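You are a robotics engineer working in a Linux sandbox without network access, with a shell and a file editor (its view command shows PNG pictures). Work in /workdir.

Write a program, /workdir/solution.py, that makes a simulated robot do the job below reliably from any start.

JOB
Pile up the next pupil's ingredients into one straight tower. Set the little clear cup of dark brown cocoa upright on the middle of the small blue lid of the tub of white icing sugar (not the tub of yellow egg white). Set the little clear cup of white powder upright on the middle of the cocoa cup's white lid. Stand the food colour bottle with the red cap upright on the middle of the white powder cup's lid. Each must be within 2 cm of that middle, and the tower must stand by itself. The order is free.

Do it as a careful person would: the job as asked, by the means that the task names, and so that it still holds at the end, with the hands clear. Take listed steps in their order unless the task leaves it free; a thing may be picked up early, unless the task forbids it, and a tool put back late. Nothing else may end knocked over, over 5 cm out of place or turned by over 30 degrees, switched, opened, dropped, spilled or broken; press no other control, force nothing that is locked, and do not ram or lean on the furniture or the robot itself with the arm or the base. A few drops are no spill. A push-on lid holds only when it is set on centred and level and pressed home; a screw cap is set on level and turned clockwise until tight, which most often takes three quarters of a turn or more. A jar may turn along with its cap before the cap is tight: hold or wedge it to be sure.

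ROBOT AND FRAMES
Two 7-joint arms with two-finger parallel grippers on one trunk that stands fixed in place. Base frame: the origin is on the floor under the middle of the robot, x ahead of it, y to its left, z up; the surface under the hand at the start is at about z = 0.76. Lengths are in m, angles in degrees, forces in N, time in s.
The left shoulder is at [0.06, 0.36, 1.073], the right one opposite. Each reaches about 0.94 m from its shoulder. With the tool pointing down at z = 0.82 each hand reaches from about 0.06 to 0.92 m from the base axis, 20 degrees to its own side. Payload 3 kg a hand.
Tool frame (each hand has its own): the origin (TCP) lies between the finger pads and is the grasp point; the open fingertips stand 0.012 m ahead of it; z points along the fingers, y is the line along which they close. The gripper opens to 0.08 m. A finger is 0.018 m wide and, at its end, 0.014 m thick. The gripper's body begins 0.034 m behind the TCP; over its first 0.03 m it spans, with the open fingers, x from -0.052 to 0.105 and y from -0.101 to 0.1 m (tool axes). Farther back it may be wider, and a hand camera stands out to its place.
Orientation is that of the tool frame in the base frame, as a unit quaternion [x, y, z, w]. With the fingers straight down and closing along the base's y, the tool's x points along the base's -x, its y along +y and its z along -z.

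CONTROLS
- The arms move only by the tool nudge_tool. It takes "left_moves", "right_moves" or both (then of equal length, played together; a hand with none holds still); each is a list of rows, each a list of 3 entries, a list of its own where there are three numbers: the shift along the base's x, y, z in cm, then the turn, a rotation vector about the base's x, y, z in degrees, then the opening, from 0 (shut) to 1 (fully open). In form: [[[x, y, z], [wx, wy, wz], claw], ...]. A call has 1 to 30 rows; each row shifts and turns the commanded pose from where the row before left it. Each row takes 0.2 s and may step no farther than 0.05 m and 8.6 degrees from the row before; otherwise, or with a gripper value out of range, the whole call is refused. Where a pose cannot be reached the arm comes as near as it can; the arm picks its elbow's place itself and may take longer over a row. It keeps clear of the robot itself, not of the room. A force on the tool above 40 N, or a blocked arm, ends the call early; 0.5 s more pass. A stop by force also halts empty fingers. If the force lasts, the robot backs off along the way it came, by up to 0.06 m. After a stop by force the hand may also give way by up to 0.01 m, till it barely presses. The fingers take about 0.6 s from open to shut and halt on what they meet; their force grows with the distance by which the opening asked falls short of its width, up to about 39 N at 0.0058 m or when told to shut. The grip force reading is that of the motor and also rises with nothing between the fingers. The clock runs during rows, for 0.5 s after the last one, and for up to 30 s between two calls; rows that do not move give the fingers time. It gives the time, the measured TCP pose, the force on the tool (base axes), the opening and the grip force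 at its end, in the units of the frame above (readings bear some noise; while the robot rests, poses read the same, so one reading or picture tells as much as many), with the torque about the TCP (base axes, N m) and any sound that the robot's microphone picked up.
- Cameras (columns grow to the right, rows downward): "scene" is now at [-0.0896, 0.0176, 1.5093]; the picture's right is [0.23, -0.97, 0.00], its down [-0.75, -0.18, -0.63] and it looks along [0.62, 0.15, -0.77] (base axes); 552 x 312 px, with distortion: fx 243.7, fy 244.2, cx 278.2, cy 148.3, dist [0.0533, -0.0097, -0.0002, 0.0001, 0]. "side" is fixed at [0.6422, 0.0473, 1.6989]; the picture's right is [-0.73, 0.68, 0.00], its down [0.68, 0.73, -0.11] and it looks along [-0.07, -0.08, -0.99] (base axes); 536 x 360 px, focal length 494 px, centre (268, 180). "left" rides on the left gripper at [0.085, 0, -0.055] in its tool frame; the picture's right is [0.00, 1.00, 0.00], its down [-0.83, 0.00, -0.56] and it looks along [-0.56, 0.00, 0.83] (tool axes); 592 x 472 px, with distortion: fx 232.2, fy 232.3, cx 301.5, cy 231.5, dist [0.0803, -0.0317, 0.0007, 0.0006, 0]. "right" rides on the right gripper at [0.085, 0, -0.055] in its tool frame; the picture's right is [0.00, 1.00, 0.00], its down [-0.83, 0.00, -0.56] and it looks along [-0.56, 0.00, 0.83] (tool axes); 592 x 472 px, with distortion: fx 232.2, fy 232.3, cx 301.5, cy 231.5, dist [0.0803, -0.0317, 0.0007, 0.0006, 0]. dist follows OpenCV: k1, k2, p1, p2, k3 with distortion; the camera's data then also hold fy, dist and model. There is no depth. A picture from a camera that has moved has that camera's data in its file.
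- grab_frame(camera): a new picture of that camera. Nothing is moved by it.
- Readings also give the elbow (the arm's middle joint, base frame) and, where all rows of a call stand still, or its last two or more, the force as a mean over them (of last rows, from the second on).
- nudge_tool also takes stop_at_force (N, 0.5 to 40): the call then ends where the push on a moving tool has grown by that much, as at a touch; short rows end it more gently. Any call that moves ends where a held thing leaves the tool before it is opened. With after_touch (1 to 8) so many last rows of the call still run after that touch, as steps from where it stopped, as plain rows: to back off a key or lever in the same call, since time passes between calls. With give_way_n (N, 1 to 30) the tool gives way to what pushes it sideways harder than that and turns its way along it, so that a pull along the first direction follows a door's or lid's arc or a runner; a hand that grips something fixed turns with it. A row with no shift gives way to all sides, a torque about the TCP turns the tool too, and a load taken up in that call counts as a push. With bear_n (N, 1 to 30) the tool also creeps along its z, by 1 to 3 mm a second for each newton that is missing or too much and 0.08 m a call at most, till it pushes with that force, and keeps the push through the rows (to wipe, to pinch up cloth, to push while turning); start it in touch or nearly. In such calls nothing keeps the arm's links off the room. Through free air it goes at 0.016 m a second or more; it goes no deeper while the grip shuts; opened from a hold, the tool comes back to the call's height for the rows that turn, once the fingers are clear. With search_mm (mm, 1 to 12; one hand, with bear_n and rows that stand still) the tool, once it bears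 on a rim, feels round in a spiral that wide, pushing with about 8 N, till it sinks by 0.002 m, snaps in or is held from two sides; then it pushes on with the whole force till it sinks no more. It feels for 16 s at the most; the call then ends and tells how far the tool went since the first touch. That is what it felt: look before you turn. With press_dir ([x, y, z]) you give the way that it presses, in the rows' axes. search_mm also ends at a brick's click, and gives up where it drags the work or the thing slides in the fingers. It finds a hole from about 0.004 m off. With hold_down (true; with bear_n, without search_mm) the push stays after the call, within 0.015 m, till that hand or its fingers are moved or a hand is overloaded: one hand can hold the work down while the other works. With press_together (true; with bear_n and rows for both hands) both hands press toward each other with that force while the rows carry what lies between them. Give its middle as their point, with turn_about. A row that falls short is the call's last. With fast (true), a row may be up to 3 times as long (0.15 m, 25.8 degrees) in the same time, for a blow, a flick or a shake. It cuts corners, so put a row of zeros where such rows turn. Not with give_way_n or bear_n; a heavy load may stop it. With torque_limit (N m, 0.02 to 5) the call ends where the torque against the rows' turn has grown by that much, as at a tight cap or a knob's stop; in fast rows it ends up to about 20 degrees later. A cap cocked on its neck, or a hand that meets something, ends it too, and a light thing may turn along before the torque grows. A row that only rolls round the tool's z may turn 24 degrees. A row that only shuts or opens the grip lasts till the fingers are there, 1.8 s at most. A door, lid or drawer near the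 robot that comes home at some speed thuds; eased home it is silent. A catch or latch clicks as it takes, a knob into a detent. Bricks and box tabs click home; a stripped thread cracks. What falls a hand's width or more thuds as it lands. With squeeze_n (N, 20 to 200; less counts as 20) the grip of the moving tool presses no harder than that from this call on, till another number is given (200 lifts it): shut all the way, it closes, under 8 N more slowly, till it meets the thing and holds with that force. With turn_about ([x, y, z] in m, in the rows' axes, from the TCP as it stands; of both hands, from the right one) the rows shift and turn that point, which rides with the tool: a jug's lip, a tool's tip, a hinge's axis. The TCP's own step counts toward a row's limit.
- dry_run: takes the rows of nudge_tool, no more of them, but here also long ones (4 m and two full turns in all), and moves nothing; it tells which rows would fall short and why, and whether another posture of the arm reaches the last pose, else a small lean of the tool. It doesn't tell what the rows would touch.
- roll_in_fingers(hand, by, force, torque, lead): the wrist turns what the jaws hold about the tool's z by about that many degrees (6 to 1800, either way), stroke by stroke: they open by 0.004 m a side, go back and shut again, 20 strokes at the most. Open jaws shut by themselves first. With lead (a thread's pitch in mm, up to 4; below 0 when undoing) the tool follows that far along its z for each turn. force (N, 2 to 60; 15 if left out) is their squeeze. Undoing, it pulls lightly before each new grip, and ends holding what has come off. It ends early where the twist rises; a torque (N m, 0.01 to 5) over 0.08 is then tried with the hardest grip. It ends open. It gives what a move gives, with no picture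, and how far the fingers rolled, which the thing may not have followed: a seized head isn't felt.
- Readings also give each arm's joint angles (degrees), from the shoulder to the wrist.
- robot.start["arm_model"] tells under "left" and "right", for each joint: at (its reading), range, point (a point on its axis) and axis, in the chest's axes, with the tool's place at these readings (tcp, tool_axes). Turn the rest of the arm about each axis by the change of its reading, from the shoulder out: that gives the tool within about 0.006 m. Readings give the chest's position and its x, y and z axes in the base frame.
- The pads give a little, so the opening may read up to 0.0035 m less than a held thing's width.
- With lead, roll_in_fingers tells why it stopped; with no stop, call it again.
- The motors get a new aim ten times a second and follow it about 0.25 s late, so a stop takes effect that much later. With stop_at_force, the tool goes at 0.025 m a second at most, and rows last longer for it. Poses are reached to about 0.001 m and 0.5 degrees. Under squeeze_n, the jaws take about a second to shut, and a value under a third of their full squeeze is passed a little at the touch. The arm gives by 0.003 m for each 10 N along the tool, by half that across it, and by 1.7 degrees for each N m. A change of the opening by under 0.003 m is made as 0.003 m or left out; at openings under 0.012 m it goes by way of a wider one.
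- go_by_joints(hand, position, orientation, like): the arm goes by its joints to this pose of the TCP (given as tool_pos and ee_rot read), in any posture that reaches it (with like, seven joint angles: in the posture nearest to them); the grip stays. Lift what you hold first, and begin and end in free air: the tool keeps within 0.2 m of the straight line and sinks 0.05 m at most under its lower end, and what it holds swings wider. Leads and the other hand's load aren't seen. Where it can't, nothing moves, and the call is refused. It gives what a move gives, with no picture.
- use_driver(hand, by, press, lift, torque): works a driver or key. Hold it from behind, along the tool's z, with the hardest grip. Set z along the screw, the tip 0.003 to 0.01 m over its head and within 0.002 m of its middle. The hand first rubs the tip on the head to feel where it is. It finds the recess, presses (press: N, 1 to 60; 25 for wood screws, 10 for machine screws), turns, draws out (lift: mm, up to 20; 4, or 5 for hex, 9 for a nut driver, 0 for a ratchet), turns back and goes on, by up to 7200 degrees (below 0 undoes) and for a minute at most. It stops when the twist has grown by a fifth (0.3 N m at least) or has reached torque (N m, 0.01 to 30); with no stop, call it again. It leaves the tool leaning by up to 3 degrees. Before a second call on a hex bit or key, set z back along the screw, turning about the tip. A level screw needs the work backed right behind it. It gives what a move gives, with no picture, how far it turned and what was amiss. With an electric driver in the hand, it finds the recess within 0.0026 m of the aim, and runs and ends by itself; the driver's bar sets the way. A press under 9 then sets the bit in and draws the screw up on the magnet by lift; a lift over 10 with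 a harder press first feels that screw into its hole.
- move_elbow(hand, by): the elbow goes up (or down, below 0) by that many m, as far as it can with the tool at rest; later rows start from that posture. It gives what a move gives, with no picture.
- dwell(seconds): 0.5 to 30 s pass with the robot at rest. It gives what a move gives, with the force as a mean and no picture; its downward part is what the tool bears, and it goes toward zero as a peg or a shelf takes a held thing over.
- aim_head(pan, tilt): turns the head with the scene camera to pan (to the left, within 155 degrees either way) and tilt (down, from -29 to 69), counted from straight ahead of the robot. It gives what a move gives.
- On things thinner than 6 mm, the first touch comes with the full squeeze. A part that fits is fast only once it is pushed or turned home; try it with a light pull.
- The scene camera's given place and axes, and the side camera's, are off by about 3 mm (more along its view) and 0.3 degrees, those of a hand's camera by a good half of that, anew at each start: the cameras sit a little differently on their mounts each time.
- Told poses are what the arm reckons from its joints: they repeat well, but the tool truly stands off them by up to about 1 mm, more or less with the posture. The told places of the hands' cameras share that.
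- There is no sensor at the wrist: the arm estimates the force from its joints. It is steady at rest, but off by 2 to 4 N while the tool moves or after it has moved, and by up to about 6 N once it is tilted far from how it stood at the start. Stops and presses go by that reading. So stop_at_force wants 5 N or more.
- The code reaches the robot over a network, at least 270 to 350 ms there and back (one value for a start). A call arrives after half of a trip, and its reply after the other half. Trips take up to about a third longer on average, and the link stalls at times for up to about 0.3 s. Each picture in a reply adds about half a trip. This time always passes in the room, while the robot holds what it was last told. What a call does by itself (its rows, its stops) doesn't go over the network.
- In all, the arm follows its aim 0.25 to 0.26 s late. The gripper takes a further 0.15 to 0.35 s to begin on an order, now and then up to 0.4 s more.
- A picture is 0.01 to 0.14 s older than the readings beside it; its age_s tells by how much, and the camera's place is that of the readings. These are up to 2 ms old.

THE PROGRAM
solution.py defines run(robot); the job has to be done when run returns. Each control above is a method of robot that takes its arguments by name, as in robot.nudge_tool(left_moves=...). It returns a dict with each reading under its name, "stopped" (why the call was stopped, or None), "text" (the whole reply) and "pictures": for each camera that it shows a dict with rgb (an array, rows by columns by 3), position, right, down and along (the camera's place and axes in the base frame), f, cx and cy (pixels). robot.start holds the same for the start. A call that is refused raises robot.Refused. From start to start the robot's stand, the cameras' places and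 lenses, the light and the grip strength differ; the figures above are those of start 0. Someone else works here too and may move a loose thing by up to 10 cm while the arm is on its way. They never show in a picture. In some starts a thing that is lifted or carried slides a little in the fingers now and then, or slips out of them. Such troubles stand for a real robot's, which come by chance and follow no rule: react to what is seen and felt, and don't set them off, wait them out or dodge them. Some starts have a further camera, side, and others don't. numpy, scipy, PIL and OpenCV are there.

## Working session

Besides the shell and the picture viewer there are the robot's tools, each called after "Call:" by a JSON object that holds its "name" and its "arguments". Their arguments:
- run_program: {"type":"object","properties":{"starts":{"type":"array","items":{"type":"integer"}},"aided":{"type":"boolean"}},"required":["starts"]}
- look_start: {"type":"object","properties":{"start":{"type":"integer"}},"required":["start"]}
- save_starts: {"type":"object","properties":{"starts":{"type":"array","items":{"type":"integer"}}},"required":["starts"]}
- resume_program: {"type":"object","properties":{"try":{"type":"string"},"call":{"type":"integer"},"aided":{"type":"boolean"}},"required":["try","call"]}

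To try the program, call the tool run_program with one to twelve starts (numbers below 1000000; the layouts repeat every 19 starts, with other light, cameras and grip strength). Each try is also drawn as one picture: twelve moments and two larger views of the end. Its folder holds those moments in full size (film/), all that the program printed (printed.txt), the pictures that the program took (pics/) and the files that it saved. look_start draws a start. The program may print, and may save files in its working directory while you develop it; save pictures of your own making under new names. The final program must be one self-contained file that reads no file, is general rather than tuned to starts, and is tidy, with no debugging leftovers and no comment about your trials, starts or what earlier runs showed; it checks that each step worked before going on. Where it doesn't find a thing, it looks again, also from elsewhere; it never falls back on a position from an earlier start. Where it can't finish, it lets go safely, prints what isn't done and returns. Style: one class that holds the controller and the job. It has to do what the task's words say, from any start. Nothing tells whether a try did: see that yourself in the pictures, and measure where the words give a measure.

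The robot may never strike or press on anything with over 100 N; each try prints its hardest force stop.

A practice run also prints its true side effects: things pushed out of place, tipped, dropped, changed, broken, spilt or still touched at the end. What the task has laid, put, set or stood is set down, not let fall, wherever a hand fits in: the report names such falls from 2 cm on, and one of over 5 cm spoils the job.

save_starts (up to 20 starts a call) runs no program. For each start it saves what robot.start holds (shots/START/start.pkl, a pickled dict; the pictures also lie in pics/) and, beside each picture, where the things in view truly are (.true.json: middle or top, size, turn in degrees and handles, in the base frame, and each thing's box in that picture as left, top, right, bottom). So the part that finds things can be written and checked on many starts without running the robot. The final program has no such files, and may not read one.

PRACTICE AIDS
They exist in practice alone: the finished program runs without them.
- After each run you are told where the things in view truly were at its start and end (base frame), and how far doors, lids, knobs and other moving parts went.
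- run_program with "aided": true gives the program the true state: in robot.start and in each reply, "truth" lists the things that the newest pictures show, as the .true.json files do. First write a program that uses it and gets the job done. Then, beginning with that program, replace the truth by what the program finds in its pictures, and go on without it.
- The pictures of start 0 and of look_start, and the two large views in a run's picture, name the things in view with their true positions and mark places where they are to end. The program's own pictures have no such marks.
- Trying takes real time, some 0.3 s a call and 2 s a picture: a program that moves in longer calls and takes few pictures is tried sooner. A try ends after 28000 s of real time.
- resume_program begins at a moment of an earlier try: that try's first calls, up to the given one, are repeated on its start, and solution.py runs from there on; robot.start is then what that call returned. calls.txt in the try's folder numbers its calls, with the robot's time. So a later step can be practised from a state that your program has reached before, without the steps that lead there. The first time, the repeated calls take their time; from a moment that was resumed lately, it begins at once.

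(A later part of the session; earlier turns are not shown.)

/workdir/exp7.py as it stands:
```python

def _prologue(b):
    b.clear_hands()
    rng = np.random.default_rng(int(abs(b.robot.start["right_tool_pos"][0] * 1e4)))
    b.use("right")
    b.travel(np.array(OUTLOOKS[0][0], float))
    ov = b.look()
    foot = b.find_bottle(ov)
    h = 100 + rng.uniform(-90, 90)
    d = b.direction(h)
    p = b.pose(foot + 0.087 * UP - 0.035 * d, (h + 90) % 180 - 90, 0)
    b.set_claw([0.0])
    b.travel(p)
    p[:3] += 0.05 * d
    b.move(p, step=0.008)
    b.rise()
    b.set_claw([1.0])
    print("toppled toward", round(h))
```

View /workdir/v/m.png

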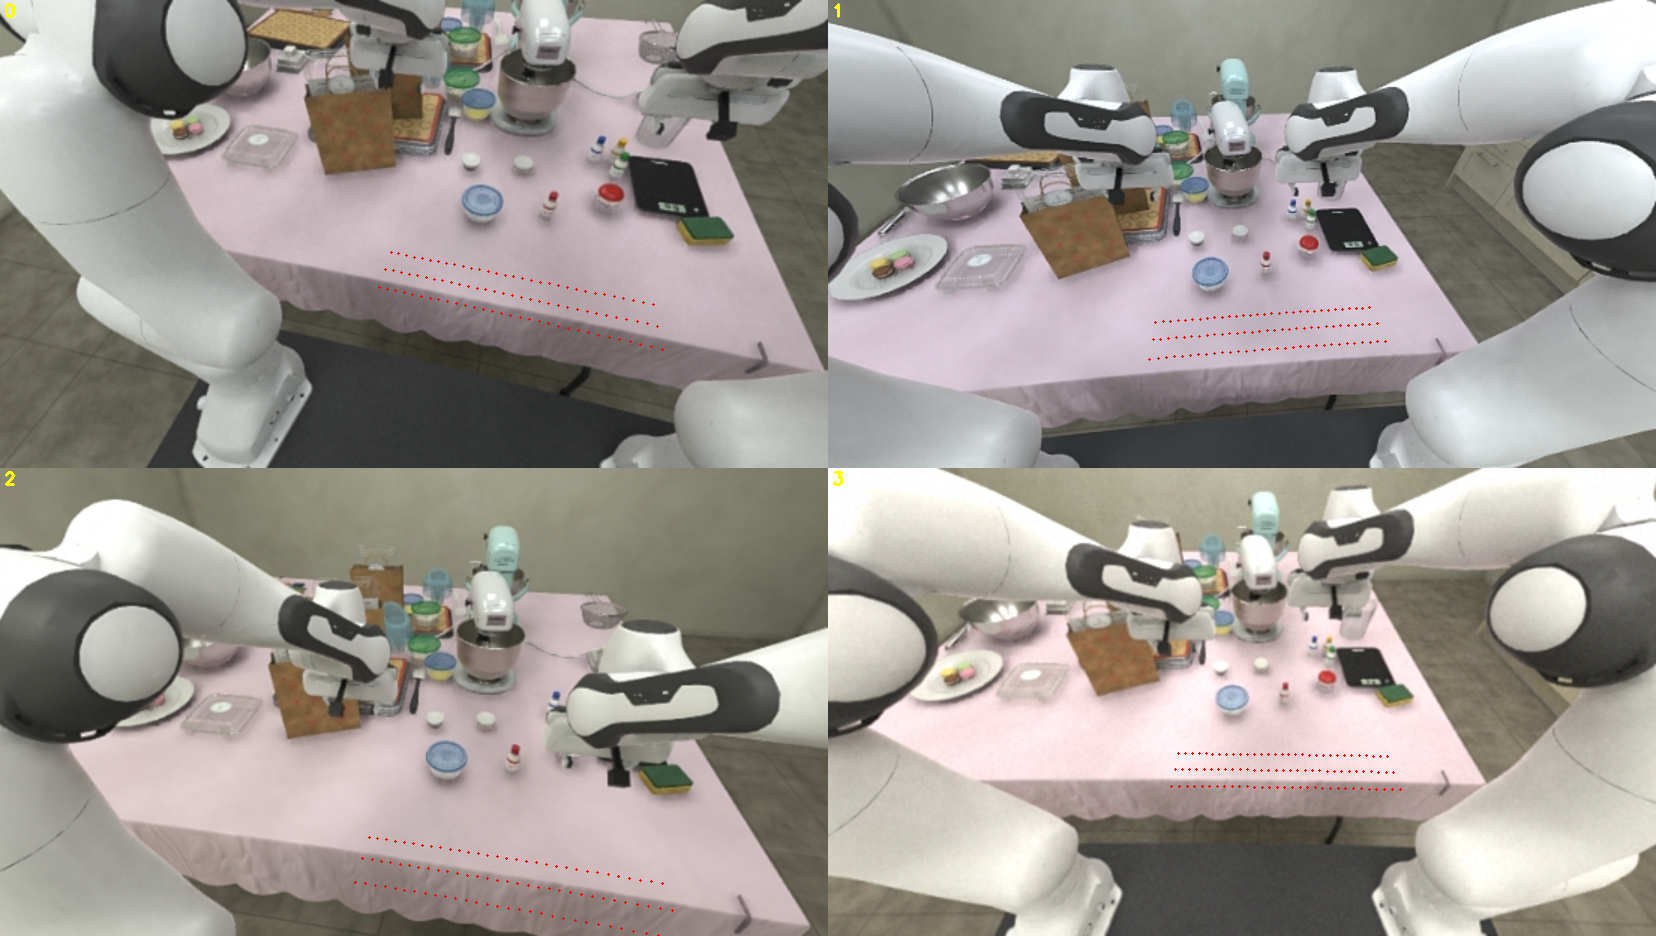

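```bash
cd /workdir && cat main.py hook.py exp7.py > solution.py && python -c "import solution"
```

```text
(no output)
```

Call:
{"name": "run_program", "arguments": {"starts": [200,201,202,203,205,207], "aided": true}}

```text
start 200: the program ran to its end; ended at 296 s after 162 calls; force stops 0; side effects: none; picture: runs/020_start200/film.png
truly, at the start (base frame, m): cocoa portion cup middle [0.8, 0.1, 0.774], turned -90.0 degrees; small blue lid middle [0.62, 0.05, 0.818], turned -90.0 degrees; cream of tartar portion cup middle [0.82, -0.05, 0.774], turned -90.0 degrees; white lid middle [0.8, 0.1, 0.789], turned -90.0 degrees; red food colour bottle middle [0.65, -0.12, 0.801], turned -90.0 degrees; white lid middle [0.82, -0.05, 0.789], turned -90.0 degrees; lid middle [0.65, -0.12, 0.838], turned -90.0 degrees; dial middle [0.72, -0.27, 0.808], turned to 0.0 degrees (shut 0.0, open 355.0); kitchen timer middle [0.72, -0.27, 0.777], turned -100.0 degrees; lid middle [0.84, -0.305, 0.838], turned -82.0 degrees; icing sugar tub middle [0.62, 0.05, 0.788], turned -90.0 degrees; green food colour bottle middle [0.84, -0.305, 0.801], turned -82.0 degrees; lid middle [0.9, -0.25, 0.838], turned -74.0 degrees; clamshell lid middle [0.734, 0.425, 1.026], turned to 180.0 degrees (shut 0.0, open 180.0); lid middle [0.9, -0.305, 0.838], turned -66.0 degrees; blue food colour bottle middle [0.9, -0.25, 0.801], turned -74.0 degrees
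truly, at the end (base frame, m): cocoa portion cup middle [0.62, 0.052, 0.833], turned -40.0 degrees; small blue lid middle [0.62, 0.05, 0.818], turned -90.0 degrees; cream of tartar portion cup middle [0.622, 0.051, 0.864], turned -76.0 degrees; white lid middle [0.62, 0.052, 0.847], turned -40.0 degrees; red food colour bottle middle [0.623, 0.047, 0.921], turned 171.0 degrees; white lid middle [0.622, 0.051, 0.878], turned -76.0 degrees; clamshell lid middle [0.734, 0.425, 1.026], turned to 180.0 degrees (shut 0.0, open 180.0); paper gift bag middle [0.74, 0.431, 0.894]; piping template sheet middle [0.757, 0.434, 0.897], its own corners [[0.722, 0.517, 0.76], [0.789, 0.35, 0.76], [0.781, 0.347, 1.036], [0.713, 0.514, 1.036]], 15% lying open; clear clamshell box middle [0.736, 0.426, 0.846], turned 112.0 degrees; sponge middle [0.67, -0.49, 0.776]; lid middle [0.623, 0.047, 0.958], turned 171.0 degrees; dial middle [0.72, -0.27, 0.808], turned to 0.0 degrees (shut 0.0, open 355.0)
truly, parts that move: dial turns from 0 (shut) to 355 (open) degrees: 0 at the start, 0 to 0 on the way, 0 at the end; clamshell lid turns from 0 (shut) to 180 (open) degrees: 180 at the start, 180 to 180 on the way, 180 at the end; white mixer whisk turns from 0 (shut) to 360 (open) degrees: 0 at the start, 0 to 0 on the way, 0 at the end; white mixer planetary hub turns from 0 (shut) to 360 (open) degrees: -0 at the start, -0 to -0 on the way, -0 at the end; kitchen scale tare button slides from 0 (shut) to 2 (open) mm: -0 at the start, -0 to -0 on the way, -0 at the end
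toppled toward 120
Picking up the red food colour bottle: it lies on its side.
Picking up the red food colour bottle: it lies on its side.
The tower stands.

start 201: the program ran to its end; ended at 397 s after 228 calls; force stops 0; side effects: colour red tipped; picture: runs/020_start201/film.png
truly, at the start (base frame, m): cocoa portion cup middle [0.75, 0.1, 0.774], turned -90.0 degrees; small blue lid middle [0.57, 0.05, 0.818], turned -90.0 degrees; cream of tartar portion cup middle [0.77, -0.05, 0.774], turned -90.0 degrees; white lid middle [0.75, 0.1, 0.789], turned -90.0 degrees; red food colour bottle middle [0.6, -0.12, 0.801], turned -90.0 degrees; white lid middle [0.77, -0.05, 0.789], turned -90.0 degrees; clamshell lid middle [0.684, 0.425, 1.026], turned to 180.0 degrees (shut 0.0, open 180.0); paper gift bag middle [0.69, 0.431, 0.894]; piping template sheet middle [0.707, 0.434, 0.897], its own corners [[0.672, 0.517, 0.76], [0.739, 0.35, 0.76], [0.731, 0.347, 1.036], [0.663, 0.514, 1.036]], 15% lying open; lid middle [0.6, -0.12, 0.838], turned -90.0 degrees; dial middle [0.67, -0.27, 0.808], turned to 0.0 degrees (shut 0.0, open 355.0); icing sugar tub middle [0.57, 0.05, 0.788], turned -90.0 degrees; paper gift bag middle [0.901, 0.391, 0.937]; kitchen timer middle [0.67, -0.27, 0.777], turned -100.0 degrees; lid middle [0.79, -0.305, 0.838], turned -82.0 degrees; green food colour bottle middle [0.79, -0.305, 0.801], turned -82.0 degrees
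truly, at the end (base frame, m): cocoa portion cup middle [0.571, 0.048, 0.833], turned -115.0 degrees; small blue lid middle [0.57, 0.05, 0.818], turned -90.0 degrees; cream of tartar portion cup middle [0.57, 0.05, 0.864], turned -75.0 degrees; white lid middle [0.571, 0.048, 0.848], turned -115.0 degrees; red food colour bottle middle [0.668, -0.159, 0.776], turned -79.0 degrees; white lid middle [0.57, 0.05, 0.878], turned -75.0 degrees; clamshell lid middle [0.684, 0.425, 1.026], turned to 180.0 degrees (shut 0.0, open 180.0); paper gift bag middle [0.69, 0.431, 0.894]; piping template sheet middle [0.707, 0.434, 0.897], its own corners [[0.672, 0.517, 0.76], [0.739, 0.35, 0.76], [0.731, 0.347, 1.036], [0.663, 0.514, 1.036]], 15% lying open; sponge middle [0.62, -0.49, 0.776]; dial middle [0.669, -0.271, 0.808], turned to 1.1 degrees (shut 0.0, open 355.0); kitchen timer middle [0.669, -0.271, 0.777], turned -100.0 degrees; kitchen scale tare button middle [0.684, -0.485, 0.779], slid to -0.0 (shut 0.0, open 0.002)
truly, parts that move: clamshell lid turns from 0 (shut) to 180 (open) degrees: 180 at the start, 180 to 180 on the way, 180 at the end; dial turns from 0 (shut) to 355 (open) degrees: 0 at the start, 0 to 1.8 on the way, 1.1 at the end; kitchen scale tare button slides from 0 (shut) to 2 (open) mm: -0 at the start, -0 to -0 on the way, -0 at the end; white mixer whisk turns from 0 (shut) to 360 (open) degrees: 0 at the start, 0 to 0 on the way, 0 at the end; white mixer planetary hub turns from 0 (shut) to 360 (open) degrees: -0 at the start, -0 to -0 on the way, -0 at the end
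toppled toward 98
Picking up the red food colour bottle: it lies on its side.
Picking up the red food colour bottle: it lies on its side.
Setback: stopped in row 5 (right hand): the held thing left the tool; the commanded pose is now the measured one
Setback: the red food colour bottle is not in sight
Setback: the red food colour bottle is not in sight
Setback: the red food colour bottle is not in sight
Picking up the red food colour bottle: it lies on its side.
Setback: the hand met something on its way down to the fallen bottle
Picking up the red food colour bottle: it lies on its side.
Setback: the hand met something on its way down to the fallen bottle
Setback: the red food colour bottle is not in sight
Setback: the red food colour bottle is not in sight
Setback: the red food colour bottle is not in sight
Picking up the red food colour bottle: it lies on its side.
Setback: the hand met something on its way down to the fallen bottle
Picking up the red food colour bottle: it lies on its side.
Setback: the hand met something on its way down to the fallen bottle
Setback: the red food colour bottle is not in sight
Setback: the red food colour bottle is not in sight
Setback: the red food colour bottle is not in sight
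Picking up the red food colour bottle: it lies on its side.
Setback: the hand met something on its way down to the fallen bottle
Not done: the red food colour bottle was not seen in its place on the tower.

start 202: the program ran to its end; ended at 334 s after 211 calls; force stops 0; side effects: colour red tipped; picture: runs/020_start202/film.png
truly, at the start (base frame, m): cocoa portion cup middle [0.75, 0.05, 0.774], turned -90.0 degrees; small blue lid middle [0.57, 0.0, 0.818], turned -90.0 degrees; cream of tartar portion cup middle [0.77, -0.1, 0.774], turned -90.0 degrees; white lid middle [0.75, 0.05, 0.789], turned -90.0 degrees; red food colour bottle middle [0.6, -0.17, 0.801], turned -90.0 degrees; white lid middle [0.77, -0.1, 0.789], turned -90.0 degrees; clamshell lid middle [0.684, 0.375, 1.026], turned to 180.0 degrees (shut 0.0, open 180.0); paper gift bag middle [0.69, 0.381, 0.894]; piping template sheet middle [0.707, 0.384, 0.897], its own corners [[0.672, 0.467, 0.76], [0.739, 0.3, 0.76], [0.731, 0.297, 1.036], [0.663, 0.464, 1.036]], 15% lying open; dial middle [0.67, -0.32, 0.808], turned to 0.0 degrees (shut 0.0, open 355.0); lid middle [0.6, -0.17, 0.838], turned -90.0 degrees; kitchen timer middle [0.67, -0.32, 0.777], turned -100.0 degrees; lid middle [0.79, -0.355, 0.838], turned -82.0 degrees; paper gift bag middle [0.901, 0.341, 0.937]; piping template sheet middle [0.918, 0.343, 0.938], its own corners [[0.896, 0.43, 0.801], [0.939, 0.255, 0.801], [0.93, 0.253, 1.076], [0.886, 0.428, 1.076]], 15% lying open; green food colour bottle middle [0.79, -0.355, 0.801], turned -82.0 degrees
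truly, at the end (base frame, m): cocoa portion cup middle [0.57, 0.0, 0.833], turned -131.0 degrees; small blue lid middle [0.57, 0.0, 0.818], turned -90.0 degrees; cream of tartar portion cup middle [0.57, 0.001, 0.864], turned -74.0 degrees; white lid middle [0.57, 0.0, 0.848], turned -131.0 degrees; red food colour bottle middle [0.635, -0.135, 0.776], turned -33.0 degrees; white lid middle [0.57, 0.001, 0.878], turned -74.0 degrees; clamshell lid middle [0.684, 0.375, 1.026], turned to 180.0 degrees (shut 0.0, open 180.0); paper gift bag middle [0.69, 0.381, 0.894]; piping template sheet middle [0.707, 0.384, 0.897], its own corners [[0.672, 0.467, 0.76], [0.739, 0.3, 0.76], [0.731, 0.297, 1.036], [0.663, 0.464, 1.036]], 15% lying open; dial middle [0.67, -0.32, 0.808], turned to 0.0 degrees (shut 0.0, open 355.0); sponge middle [0.62, -0.54, 0.776]; kitchen timer middle [0.67, -0.32, 0.777], turned -100.0 degrees; kitchen scale tare button middle [0.684, -0.535, 0.779], slid to -0.0 (shut 0.0, open 0.002)
truly, parts that move: clamshell lid turns from 0 (shut) to 180 (open) degrees: 180 at the start, 180 to 180 on the way, 180 at the end; dial turns from 0 (shut) to 355 (open) degrees: 0 at the start, 0 to 0 on the way, 0 at the end; kitchen scale tare button slides from 0 (shut) to 2 (open) mm: -0 at the start, -0 to -0 on the way, -0 at the end; white mixer whisk turns from 0 (shut) to 360 (open) degrees: 0 at the start, 0 to 0 on the way, 0 at the end; white mixer planetary hub turns from 0 (shut) to 360 (open) degrees: -0 at the start, -0 to -0 on the way, -0 at the end
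toppled toward 42
Picking up the red food colour bottle: it lies on its side.
Setback: the red food colour bottle does not lie where it was looked for
Picking up the red food colour bottle: it lies on its side.
Setback: the red food colour bottle does not lie where it was looked for
Setback: the red food colour bottle is not in sight
Setback: the red food colour bottle is not in sight
Picking up the red food colour bottle: it lies on its side.
Setback: the red food colour bottle does not lie where it was looked for
Picking up the red food colour bottle: it lies on its side.
Setback: the red food colour bottle does not lie where it was looked for
Picking up the red food colour bottle: it lies on its side.
Setback: the red food colour bottle does not lie where it was looked for
Setback: the red food colour bottle is not in sight
Setback: the red food colour bottle is not in sight
Picking up the red food colour bottle: it lies on its side.
Setback: the red food colour bottle does not lie where it was looked for
Picking up the red food colour bottle: it lies on its side.
Setback: the red food colour bottle does not lie where it was looked for
Picking up the red food colour bottle: it lies on its side.
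Setback: the red food colour bottle does not lie where it was looked for
Setback: the red food colour bottle is not in sight
Setback: the red food colour bottle is not in sight
Picking up the red food colour bottle: it lies on its side.
Setback: the red food colour bottle does not lie where it was looked for
Picking up the red food colour bottle: it lies on its side.
Setback: the red food colour bottle does not lie where it was looked for
Not done: the red food colour bottle was not seen in its place on the tower.

start 203: the program ran to its end; ended at 1464 s after 585 calls; force stops 0; side effects: none; picture: runs/020_start203/film.png
truly, at the start (base frame, m): cocoa portion cup middle [0.7, 0.1, 0.774], turned -90.0 degrees; small blue lid middle [0.52, 0.05, 0.818], turned -90.0 degrees; cream of tartar portion cup middle [0.72, -0.05, 0.774], turned -90.0 degrees; white lid middle [0.7, 0.1, 0.789], turned -90.0 degrees; red food colour bottle middle [0.55, -0.12, 0.801], turned -90.0 degrees; white lid middle [0.72, -0.05, 0.789], turned -90.0 degrees; dial middle [0.62, -0.27, 0.808], turned to 0.0 degrees (shut 0.0, open 355.0); lid middle [0.55, -0.12, 0.838], turned -90.0 degrees; lid middle [0.74, -0.305, 0.838], turned -82.0 degrees; kitchen timer middle [0.62, -0.27, 0.777], turned -100.0 degrees; lid middle [0.8, -0.25, 0.838], turned -74.0 degrees; green food colour bottle middle [0.74, -0.305, 0.801], turned -82.0 degrees; lid middle [0.8, -0.305, 0.838], turned -66.0 degrees; clamshell lid middle [0.633, 0.425, 1.026], turned to 180.0 degrees (shut 0.0, open 180.0); blue food colour bottle middle [0.8, -0.25, 0.801], turned -74.0 degrees; yellow food colour bottle middle [0.8, -0.305, 0.801], turned -66.0 degrees
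truly, at the end (base frame, m): cocoa portion cup middle [0.519, 0.049, 0.833], turned -72.0 degrees; small blue lid middle [0.52, 0.05, 0.818], turned -90.0 degrees; cream of tartar portion cup middle [0.52, 0.05, 0.864], turned -59.0 degrees; white lid middle [0.519, 0.049, 0.847], turned -72.0 degrees; red food colour bottle middle [0.522, 0.05, 0.921], turned 162.0 degrees; white lid middle [0.52, 0.05, 0.878], turned -59.0 degrees; clamshell lid middle [0.633, 0.425, 1.026], turned to 180.0 degrees (shut 0.0, open 180.0); paper gift bag middle [0.64, 0.431, 0.894]; piping template sheet middle [0.657, 0.434, 0.897], its own corners [[0.622, 0.517, 0.76], [0.689, 0.35, 0.76], [0.681, 0.347, 1.036], [0.613, 0.514, 1.036]], 15% lying open; sponge middle [0.57, -0.49, 0.776]; dial middle [0.62, -0.27, 0.808], turned to 0.0 degrees (shut 0.0, open 355.0); lid middle [0.522, 0.05, 0.958], turned 162.0 degrees; kitchen timer middle [0.62, -0.27, 0.777], turned -100.0 degrees; kitchen scale tare button middle [0.634, -0.485, 0.779], slid to -0.0 (shut 0.0, open 0.002); lid middle [0.74, -0.305, 0.838], turned -82.0 degrees
truly, parts that move: dial turns from 0 (shut) to 355 (open) degrees: 0 at the start, 0 to 0 on the way, 0 at the end; clamshell lid turns from 0 (shut) to 180 (open) degrees: 180 at the start, 180 to 180 on the way, 180 at the end; kitchen scale tare button slides from 0 (shut) to 2 (open) mm: -0 at the start, -0 to -0 on the way, -0 at the end; white mixer whisk turns from 0 (shut) to 360 (open) degrees: 0 at the start, 0 to 0 on the way, 0 at the end; white mixer planetary hub turns from 0 (shut) to 360 (open) degrees: -0 at the start, -0 to -0 on the way, -0 at the end
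toppled toward 146
Picking up the red food colour bottle: it lies on its side.
Picking up the red food colour bottle: it lies on its side.
Picking up the red food colour bottle: it lies on its side.
Setback: no footing was felt for the fallen bottle
Picking up the red food colour bottle: it lies on its side.
Setback: no footing was felt for the fallen bottle
Picking up the red food colour bottle: it lies on its side.
Setback: no footing was felt for the fallen bottle
Picking up the red food colour bottle: it lies on its side.
Setback: no footing was felt for the fallen bottle
Picking up the red food colour bottle: it lies on its side.
Setback: no footing was felt for the fallen bottle
Picking up the red food colour bottle: it lies on its side.
Setback: no footing was felt for the fallen bottle
Picking up the red food colour bottle: it lies on its side.
Setback: no footing was felt for the fallen bottle
Picking up the red food colour bottle: it lies on its side.
Setback: no footing was felt for the fallen bottle
Picking up the red food colour bottle: it lies on its side.
Setback: no footing was felt for the fallen bottle
Picking up the red food colour bottle: it lies on its side.
Setback: no footing was felt for the fallen bottle
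Picking up the red food colour bottle: it lies on its side.
Setback: no footing was felt for the fallen bottle
Picking up the red food colour bottle: it lies on its side.
The tower stands.

start 205: the program ran to its end; ended at 293 s after 173 calls; force stops 0; side effects: colour red tipped; picture: runs/020_start205/film.png
truly, at the start (base frame, m): cocoa portion cup middle [0.75, 0.1, 0.774], turned -90.0 degrees; small blue lid middle [0.57, 0.05, 0.818], turned -90.0 degrees; cream of tartar portion cup middle [0.77, -0.05, 0.774], turned -90.0 degrees; white lid middle [0.75, 0.1, 0.789], turned -90.0 degrees; red food colour bottle middle [0.6, -0.12, 0.801], turned -90.0 degrees; white lid middle [0.77, -0.05, 0.789], turned -90.0 degrees; lid middle [0.6, -0.12, 0.838], turned -90.0 degrees; dial middle [0.67, -0.27, 0.808], turned to 0.0 degrees (shut 0.0, open 355.0); clamshell lid middle [0.684, 0.425, 1.026], turned to 180.0 degrees (shut 0.0, open 180.0); kitchen timer middle [0.67, -0.27, 0.777], turned -100.0 degrees; paper gift bag middle [0.69, 0.431, 0.894]; piping template sheet middle [0.707, 0.434, 0.897], its own corners [[0.672, 0.517, 0.76], [0.739, 0.35, 0.76], [0.731, 0.347, 1.036], [0.663, 0.514, 1.036]], 15% lying open; icing sugar tub middle [0.57, 0.05, 0.788], turned -90.0 degrees; clear clamshell box middle [0.686, 0.426, 0.846], turned 112.0 degrees; lid middle [0.79, -0.305, 0.838], turned -82.0 degrees; green food colour bottle middle [0.79, -0.305, 0.801], turned -82.0 degrees
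truly, at the end (base frame, m): cocoa portion cup middle [0.57, 0.049, 0.833], turned -99.0 degrees; small blue lid middle [0.57, 0.05, 0.818], turned -90.0 degrees; cream of tartar portion cup middle [0.571, 0.051, 0.864], turned -61.0 degrees; white lid middle [0.57, 0.049, 0.848], turned -99.0 degrees; red food colour bottle middle [0.557, -0.077, 0.776], turned 79.0 degrees; white lid middle [0.571, 0.051, 0.878], turned -61.0 degrees; clamshell lid middle [0.684, 0.425, 1.026], turned to 180.0 degrees (shut 0.0, open 180.0); paper gift bag middle [0.69, 0.431, 0.894]; piping template sheet middle [0.707, 0.434, 0.897], its own corners [[0.672, 0.517, 0.76], [0.739, 0.35, 0.76], [0.731, 0.347, 1.036], [0.663, 0.514, 1.036]], 15% lying open; clear clamshell box middle [0.686, 0.426, 0.846], turned 112.0 degrees; sponge middle [0.62, -0.49, 0.776]; dial middle [0.67, -0.27, 0.808], turned to 0.0 degrees (shut 0.0, open 355.0); kitchen timer middle [0.67, -0.27, 0.777], turned -100.0 degrees; kitchen scale tare button middle [0.684, -0.485, 0.779], slid to -0.0 (shut 0.0, open 0.002)
truly, parts that move: dial turns from 0 (shut) to 355 (open) degrees: 0 at the start, 0 to 0 on the way, 0 at the end; clamshell lid turns from 0 (shut) to 180 (open) degrees: 180 at the start, 180 to 180 on the way, 180 at the end; clamshell lid turns from 0 (shut) to 180 (open) degrees: 180 at the start, 180 to 180 on the way, 180 at the end; clamshell lid turns from 0 (shut) to 180 (open) degrees: 180 at the start, 180 to 180 on the way, 180 at the end; kitchen scale tare button slides from 0 (shut) to 2 (open) mm: -0 at the start, -0 to -0 on the way, -0 at the end; white mixer whisk turns from 0 (shut) to 360 (open) degrees: 0 at the start, 0 to 0 on the way, 0 at the end; white mixer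 planetary hub turns from 0 (shut) to 360 (open) degrees: -0 at the start, -0 to -0 on the way, -0 at the end
toppled toward 173
Picking up the red food colour bottle: it lies on its side.
Setback: the right hand has no way to the place
Picking up the red food colour bottle: it lies on its side.
Setback: the right hand has no way to the place
Picking up the red food colour bottle: it lies on its side.
Setback: the right hand has no way to the place
Picking up the red food colour bottle: it lies on its side.
Setback: the right hand has no way to the place
Picking up the red food colour bottle: it lies on its side.
Setback: the right hand has no way to the place
Picking up the red food colour bottle: it lies on its side.
Setback: the right hand has no way to the place
Picking up the red food colour bottle: it lies on its side.
Setback: the right hand has no way to the place
Picking up the red food colour bottle: it lies on its side.
Setback: the right hand has no way to the place
Picking up the red food colour bottle: it lies on its side.
Setback: the right hand has no way to the place
Picking up the red food colour bottle: it lies on its side.
Setback: the right hand has no way to the place
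Picking up the red food colour bottle: it lies on its side.
Setback: the right hand has no way to the place
Picking up the red food colour bottle: it lies on its side.
Setback: the right hand has no way to the place
Picking up the red food colour bottle: it lies on its side.
Setback: the right hand has no way to the place
Picking up the red food colour bottle: it lies on its side.
Setback: the right hand has no way to the place
Picking up the red food colour bottle: it lies on its side.
Setback: the right hand has no way to the place
Picking up the red food colour bottle: it lies on its side.
Setback: the right hand has no way to the place
Not done: the red food colour bottle was not seen in its place on the tower.

start 207: the program ran to its end; ended at 308 s after 158 calls; force stops 0; side effects: none; picture: runs/020_start207/film.png
truly, at the start (base frame, m): cocoa portion cup middle [0.75, 0.1, 0.774], turned -90.0 degrees; small blue lid middle [0.57, 0.05, 0.818], turned -90.0 degrees; cream of tartar portion cup middle [0.77, -0.05, 0.774], turned -90.0 degrees; white lid middle [0.75, 0.1, 0.789], turned -90.0 degrees; red food colour bottle middle [0.6, -0.12, 0.801], turned -90.0 degrees; white lid middle [0.77, -0.05, 0.789], turned -90.0 degrees; icing sugar tub middle [0.57, 0.05, 0.788], turned -90.0 degrees; lid middle [0.6, -0.12, 0.838], turned -90.0 degrees; dial middle [0.67, -0.27, 0.808], turned to 0.0 degrees (shut 0.0, open 355.0); lid middle [0.79, -0.305, 0.838], turned -82.0 degrees; kitchen timer middle [0.67, -0.27, 0.777], turned -100.0 degrees; clamshell lid middle [0.683, 0.425, 1.026], turned to 180.0 degrees (shut 0.0, open 180.0); paper gift bag middle [0.69, 0.431, 0.894]; lid middle [0.85, -0.25, 0.838], turned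 -74.0 degrees; piping template sheet middle [0.707, 0.434, 0.897], its own corners [[0.672, 0.517, 0.76], [0.739, 0.35, 0.76], [0.731, 0.347, 1.036], [0.663, 0.514, 1.036]], 15% lying open; green food colour bottle middle [0.79, -0.305, 0.801], turned -82.0 degrees
truly, at the end (base frame, m): cocoa portion cup middle [0.569, 0.05, 0.833], turned -130.0 degrees; small blue lid middle [0.57, 0.05, 0.818], turned -90.0 degrees; cream of tartar portion cup middle [0.569, 0.048, 0.864], turned -75.0 degrees; white lid middle [0.569, 0.05, 0.847], turned -130.0 degrees; red food colour bottle middle [0.569, 0.046, 0.921], turned 131.0 degrees; white lid middle [0.569, 0.048, 0.878], turned -75.0 degrees; clamshell lid middle [0.683, 0.425, 1.026], turned to 180.0 degrees (shut 0.0, open 180.0); paper gift bag middle [0.69, 0.431, 0.894]; piping template sheet middle [0.707, 0.434, 0.897], its own corners [[0.672, 0.517, 0.76], [0.739, 0.35, 0.76], [0.731, 0.347, 1.036], [0.663, 0.514, 1.036]], 15% lying open; sponge middle [0.62, -0.49, 0.776]; lid middle [0.569, 0.046, 0.958], turned 131.0 degrees; dial middle [0.67, -0.27, 0.808], turned to 0.0 degrees (shut 0.0, open 355.0); kitchen timer middle [0.67, -0.27, 0.777], turned -100.0 degrees; kitchen scale tare button middle [0.684, -0.485, 0.779], slid to -0.0 (shut 0.0, open 0.002)
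truly, parts that move: dial turns from 0 (shut) to 355 (open) degrees: 0 at the start, 0 to 0 on the way, 0 at the end; clamshell lid turns from 0 (shut) to 180 (open) degrees: 180 at the start, 180 to 180 on the way, 180 at the end; clamshell lid turns from 0 (shut) to 180 (open) degrees: 180 at the start, 180 to 180 on the way, 180 at the end; clamshell lid turns from 0 (shut) to 180 (open) degrees: 180 at the start, 180 to 180 on the way, 180 at the end; kitchen scale tare button slides from 0 (shut) to 2 (open) mm: -0 at the start, -0 to -0 on the way, -0 at the end; white mixer whisk turns from 0 (shut) to 360 (open) degrees: 0 at the start, 0 to 0 on the way, 0 at the end; white mixer planetary hub turns from 0 (shut) to 360 (open) degrees: -0 at the start, -0 to -0 on the way, -0 at the end
toppled toward 183
Picking up the red food colour bottle: it lies on its side.
Picking up the red food colour bottle: it lies on its side.
The tower stands.
```

```bash
cd /workdir && echo 203; grep -E "choose|find_lying|RAISED|stop_at_force': 5|squeeze" runs/020_start203/dev.log | sed -n 9,42p | cut -c1-190; echo 202;  grep -E "look|choose|find_lying|RAISED" runs/020_start202/dev.log | sed -n 19,48p | cut -c1-150; echo 201; grep -E "look|choose|find_lying|RAISED" runs/020_start201/dev.log | sed -n 19,68p | cut -c1-150
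```

```text
203
[125.0] nudge (0.00s) right n=19 {'stop_at_force': 5} -> [ 0.518   0.0472  0.8666 41.4433 14.1084 -0.0545] w 0.0488 g 19.6 F [0.3, -0.5, 0.5] stopped in row 12 (right hand): the force on the
[136.4] find_lying (0.50s) 0.84 [ 0.483 -0.066  0.776] 148
[140.1] find_lying (0.09s) 0.81 [ 0.4815 -0.0665  0.776 ] 148
[140.1] choose (0.00s) [  0.5366  -0.1009   0.776  -32.       0.       0.    ]
[146.2] find_lying (0.06s) 0.94 [ 0.4825 -0.064   0.776 ] 147
[154.6] nudge (0.00s) right n=1 {'squeeze_n': 20} -> [  0.5388  -0.098    0.777  -31.6869  -0.2681  -0.3143] w 0.0308 g 19.1 F [1.4, 0.3, 3.9] 
[159.9] choose (0.01s) [  0.68    -0.12     0.778  -58.8387   0.       0.    ]
[178.6] nudge (0.00s) right n=19 {'stop_at_force': 5} -> [  0.6806  -0.1196   0.7771 -58.5656  -0.156    0.0439] w 0.0308 g 19.7 F [0.9, 0.1, 3.1] stopped in row 11 (right hand): the force o
[193.8] find_lying (0.54s) 0.49 [ 0.641 -0.066  0.776] 123
[197.5] find_lying (0.08s) 0.82 [ 0.6425 -0.067   0.776 ] 123
[197.5] choose (0.01s) [  0.6697  -0.1089   0.776  -57.       0.       0.    ]
[204.3] find_lying (0.08s) 0.95 [ 0.644  -0.0635  0.776 ] 122
[212.8] nudge (0.00s) right n=1 {'squeeze_n': 20} -> [  0.6716  -0.1049   0.7776 -57.23     0.0092  -0.256 ] w 0.0304 g 19.4 F [0.7, 0.4, 1.5] 
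[218.2] choose (0.01s) [  0.56    -0.16     0.778  -58.1986   0.       0.    ]
[236.8] nudge (0.00s) right n=19 {'stop_at_force': 5} -> [  0.5605  -0.1593   0.7777 -58.3096   0.0558  -0.1001] w 0.0304 g 19.7 F [0.4, -0.3, 0.3] stopped in row 11 (right hand): the force 
[250.8] find_lying (0.59s) 0.80 [ 0.5355 -0.118   0.776 ] 123
[254.8] find_lying (0.08s) 0.86 [ 0.535  -0.1195  0.776 ] 123
[254.8] choose (0.01s) [  0.535   -0.1195   0.776  123.     -35.       0.    ]
[261.9] find_lying (0.07s) 0.92 [ 0.5405 -0.1215  0.776 ] 123
[270.7] nudge (0.00s) right n=1 {'squeeze_n': 20} -> [  0.5407  -0.1219   0.7774 122.7284 -35.1079  -0.3423] w 0.0190 g 19.8 F [-0.4, 0.4, 2.4] 
[276.0] choose (0.02s) [ 0.68   -0.12    0.838  21.1613 55.      0.    ]
[297.4] nudge (0.01s) right n=30 {'stop_at_force': 5} -> [ 0.6875 -0.1175  0.8919 20.9816 52.1539  0.1261] w 0.0188 g 19.4 F [1.1, 0.7, -0.3] 
[304.3] nudge (0.01s) right n=30 {'stop_at_force': 5} -> [ 0.6892 -0.1169  0.8722 20.8839 51.3791  0.1866] w 0.0188 g 19.7 F [2.5, 0.8, 1.8] 
[310.0] nudge (0.00s) right n=24 {'stop_at_force': 5} -> [ 0.6921 -0.1158  0.8567 20.5824 50.3891  0.6357] w 0.0188 g 19.9 F [0.2, 0.8, 1.1] 
[335.8] nudge (0.00s) right n=19 {'stop_at_force': 5} -> [  0.5402  -0.1214   0.7768 123.1479 -35.037   -0.0466] w 0.0188 g 19.5 F [1.0, -0.5, 0.7] stopped in row 10 (right hand): the force 
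[351.9] find_lying (0.63s) 0.73 [ 0.536  -0.1195  0.776 ] 122
[355.2] find_lying (0.08s) 0.87 [ 0.5375 -0.124   0.776 ] 122
[355.2] choose (0.01s) [  0.5375  -0.124    0.776  122.     -35.       0.    ]
[361.0] find_lying (0.06s) 0.92 [ 0.5415 -0.125   0.776 ] 122
[369.6] nudge (0.00s) right n=1 {'squeeze_n': 20} -> [  0.5409  -0.1252   0.7766 122.2348 -34.7765  -0.0555] w 0.0192 g 18.4 F [1.3, -0.4, 1.4] 
[375.0] choose (0.01s) [ 0.68   -0.12    0.838  21.1613 55.      0.    ]
[393.8] nudge (0.01s) right n=30 {'stop_at_force': 5} -> [ 0.6828 -0.1199  0.9106 21.293  53.4134 -0.2635] w 0.0192 g 17.8 F [0.3, 1.2, -1.0] 
[400.6] nudge (0.01s) right n=30 {'stop_at_force': 5} -> [ 0.6852 -0.1187  0.8868 21.2459 51.855  -0.2067] w 0.0192 g 17.9 F [1.3, -0.9, -0.5] 
[407.6] nudge (0.01s) right n=30 {'stop_at_force': 5} -> [ 0.6878 -0.1177  0.8631 21.3224 50.4276 -0.3582] w 0.0192 g 18.1 F [0.5, 0.1, -0.2] 
202
[135.6] look (0.08s) pic 14 right at [ 0.6051  0.0261  0.9712 35.0613 -4.8942  0.104 ]
[135.6] find_lying (0.62s) 0.59 [ 0.6545 -0.103   0.776 ] 58
[139.3] look (0.09s) pic 15 right at [ 0.6535 -0.1033  0.962  23.3805 -9.8524 -0.0697]
[139.3] find_lying (0.08s) 0.90 [ 0.6545 -0.1045  0.776 ] 58
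[139.3] choose (0.00s) [ 0.6201 -0.1596  0.776  58.     15.      0.    ]
[144.0] look (0.08s) pic 16 right at [ 0.6199 -0.1593  0.8454 57.7763 15.1237  0.0554]
[144.0] find_lying (0.06s) 
[148.8] look (0.08s) pic 17 right at [ 0.499   0.0295  1.0693 14.5911 -0.1137  0.0146]
[151.5] look (0.09s) pic 18 right at [ 0.5947  0.0374  0.9688 55.333  -5.0759 -0.0562]
[151.5] find_lying (0.64s) 0.58 [ 0.6555 -0.1025  0.776 ] 59
[154.5] look (0.07s) pic 19 right at [  0.6544  -0.1024   0.9612  43.371  -10.0119   0.2787]
[154.5] find_lying (0.07s) 0.88 [ 0.6545 -0.105   0.776 ] 57
[154.5] choose (0.00s) [ 0.6191 -0.1595  0.776  57.     15.      0.    ]
[158.7] look (0.09s) pic 20 right at [ 0.6181 -0.1592  0.845  56.9939 14.9726  0.1129]
[158.7] find_lying (0.07s) 
[163.8] look (0.08s) pic 21 right at [ 0.5582 -0.2499  1.0685  4.7006  0.2243 -0.1239]
[166.6] look (0.09s) pic 22 right at [ 0.6106  0.0144  0.9681 15.0644 -5.1223 -0.2482]
[166.6] find_lying (0.53s) 
[169.9] look (0.08s) pic 23 right at [ 0.4192 -0.0993  1.0676  4.8605 -9.8671  0.3046]
[173.4] look (0.10s) pic 24 right at [ 0.5827  0.0441  0.9685 70.5278 -4.9287 -0.0236]
[173.4] find_lying (0.11s) 
[177.0] look (0.09s) pic 25 right at [ 0.5974 -0.0501  1.0185 14.5983  4.9907  0.1698]
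[179.3] look (0.09s) pic 26 right at [ 0.6128  0.0011  0.9689 -0.0052 -5.1583 -0.1149]
[179.3] find_lying (0.68s) 0.80 [ 0.6545 -0.104   0.776 ] 58
[182.1] look (0.09s) pic 27 right at [  0.6527  -0.1039   0.9611 -11.869  -10.1473  -0.0169]
[182.1] find_lying (0.08s) 0.91 [ 0.6555 -0.1035  0.776 ] 57
[182.1] choose (0.00s) [ 0.6201 -0.158   0.776  57.     15.      0.    ]
[187.6] look (0.09s) pic 28 right at [ 0.6182 -0.1572  0.8457 56.7669 15.2194 -0.1239]
[187.6] find_lying (0.08s) 
[192.6] look (0.09s) pic 29 right at [ 0.5581 -0.0795  1.0688  9.6416  0.1046 -0.1239]
201
[142.4] look (0.08s) pic 14 right at [ 0.6045  0.0781  0.9702 39.0491 -4.7099  0.0896]
[142.4] find_lying (0.54s) 0.83 [ 0.5335 -0.045   0.776 ] 103
[145.3] look (0.09s) pic 15 right at [ 0.5327 -0.0462  0.9633 33.8232 -9.3247  0.0787]
[145.3] find_lying (0.09s) 0.84 [ 0.5335 -0.0455  0.776 ] 103
[145.3] choose (0.01s) [  0.5447  -0.0942   0.776  103.       0.       0.    ]
[151.0] look (0.08s) pic 16 right at [  0.5439  -0.0955   0.8467 102.9844   0.0896   0.0713]
[151.0] find_lying (0.07s) 0.39 [ 0.534  -0.0445  0.776 ] 103
[165.3] choose (0.01s) [ 0.68   -0.16    0.778  17.8787  0.      0.    ]
[195.1] look (0.08s) pic 17 right at [ 0.5593 -0.0801  1.0692  9.8696  0.1438  0.3327]
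[197.8] look (0.10s) pic 18 right at [ 0.6042  0.0777  0.9693 38.6959 -4.9964  0.2973]
[197.8] find_lying (0.64s) 0.31 [ 0.728  -0.1455  0.776 ] 18
[201.4] look (0.10s) pic 19 right at [  0.7273  -0.1449   0.9619  18.0551 -10.0374   0.4342]
[201.4] find_lying (0.10s) 0.86 [ 0.7265 -0.1455  0.776 ] 18
[201.4] choose (0.01s) [  0.6932  -0.1563   0.776   18.     -15.       0.    ]
[205.6] look (0.09s) pic 20 right at [  0.6929  -0.1561   0.8457  18.0455 -14.9519   0.3978]
[205.6] find_lying (0.08s) 0.82 [ 0.7275 -0.1455  0.776 ] 18
[227.5] look (0.08s) pic 21 right at [ 0.4995  0.0301  1.0697 14.9321  0.0987 -0.1284]
[230.5] look (0.08s) pic 22 right at [ 0.5929  0.0886  0.9701 58.8799 -4.9769  0.0446]
[230.5] find_lying (0.59s) 
[234.3] look (0.08s) pic 23 right at [ 0.5587 -0.2495  1.0704  5.0436  0.234   0.1044]
[237.5] look (0.08s) pic 24 right at [ 0.6111  0.0659  0.9703 18.7694 -5.0109 -0.101 ]
[237.5] find_lying (0.51s) 
[241.0] look (0.08s) pic 25 right at [ 0.4192 -0.1     1.0698  4.8638 -9.6244  0.4097]
[244.6] look (0.07s) pic 26 right at [ 0.5819  0.0938  0.971  73.7232 -5.3436  0.1369]
[244.6] find_lying (0.06s) 
[248.0] look (0.08s) pic 27 right at [ 0.5999 -0.0505  1.0209 14.4853  5.2183  0.1458]
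[250.1] look (0.08s) pic 28 right at [ 0.6139  0.0526  0.9707  3.4317 -4.9352 -0.1962]
[250.1] find_lying (0.65s) 0.63 [ 0.704  -0.1525  0.776 ] 11
[253.4] look (0.09s) pic 29 right at [  0.7028  -0.152    0.9631 -17.297   -9.8995   0.2355]
[253.4] find_lying (0.08s) 0.86 [ 0.7035 -0.1525  0.776 ] 11
[253.4] choose (0.01s) [  0.6691  -0.1592   0.776   11.     -15.       0.    ]
[258.4] look (0.08s) pic 30 right at [  0.6684  -0.1589   0.8465  10.8881 -15.1157   0.0558]
[258.4] find_lying (0.07s) 0.81 [ 0.704  -0.1525  0.776 ] 11
[268.9] look (0.09s) pic 31 right at [ 0.5597 -0.0807  1.0707  9.9842  0.2284 -0.0199]
[271.4] look (0.08s) pic 32 right at [ 0.6044  0.0773  0.9717 38.9366 -5.1116 -0.0166]
[271.4] find_lying (0.48s) 0.33 [ 0.7045 -0.1525  0.776 ] 11
[274.7] look (0.07s) pic 33 right at [ 0.7039 -0.1522  0.9631 17.6898 -9.9656  0.1572]
[274.7] find_lying (0.08s) 0.88 [ 0.7035 -0.1525  0.776 ] 11
[274.7] choose (0.01s) [ 0.6691 -0.1592  0.776  11.      0.      0.    ]
[278.9] look (0.09s) pic 34 right at [ 0.6684 -0.1589  0.8471 11.25    0.1253  0.1028]
[278.9] find_lying (0.07s) 0.48 [ 0.7045 -0.152   0.776 ] 11
[289.6] look (0.09s) pic 35 right at [ 0.5     0.0292  1.0699 14.3637  0.0287  0.2274]
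[292.5] look (0.08s) pic 36 right at [ 0.5933  0.0867  0.9703 58.7995 -5.266   0.4665]
[292.5] find_lying (0.60s) 
[296.4] look (0.08s) pic 37 right at [ 0.5587 -0.251   1.07    4.93   -0.2142  0.3533]
[299.6] look (0.09s) pic 38 right at [ 0.6106  0.0659  0.9696 18.4377 -5.4467  0.0711]
[299.6] find_lying (0.52s) 
[303.2] look (0.09s) pic 39 right at [ 0.4185 -0.1009  1.0697  4.7546 -9.8631  0.4105]
[306.6] look (0.08s) pic 40 right at [ 0.5819  0.0927  0.9697 73.8304 -5.3858  0.463 ]
[306.6] find_lying (0.08s) 
```

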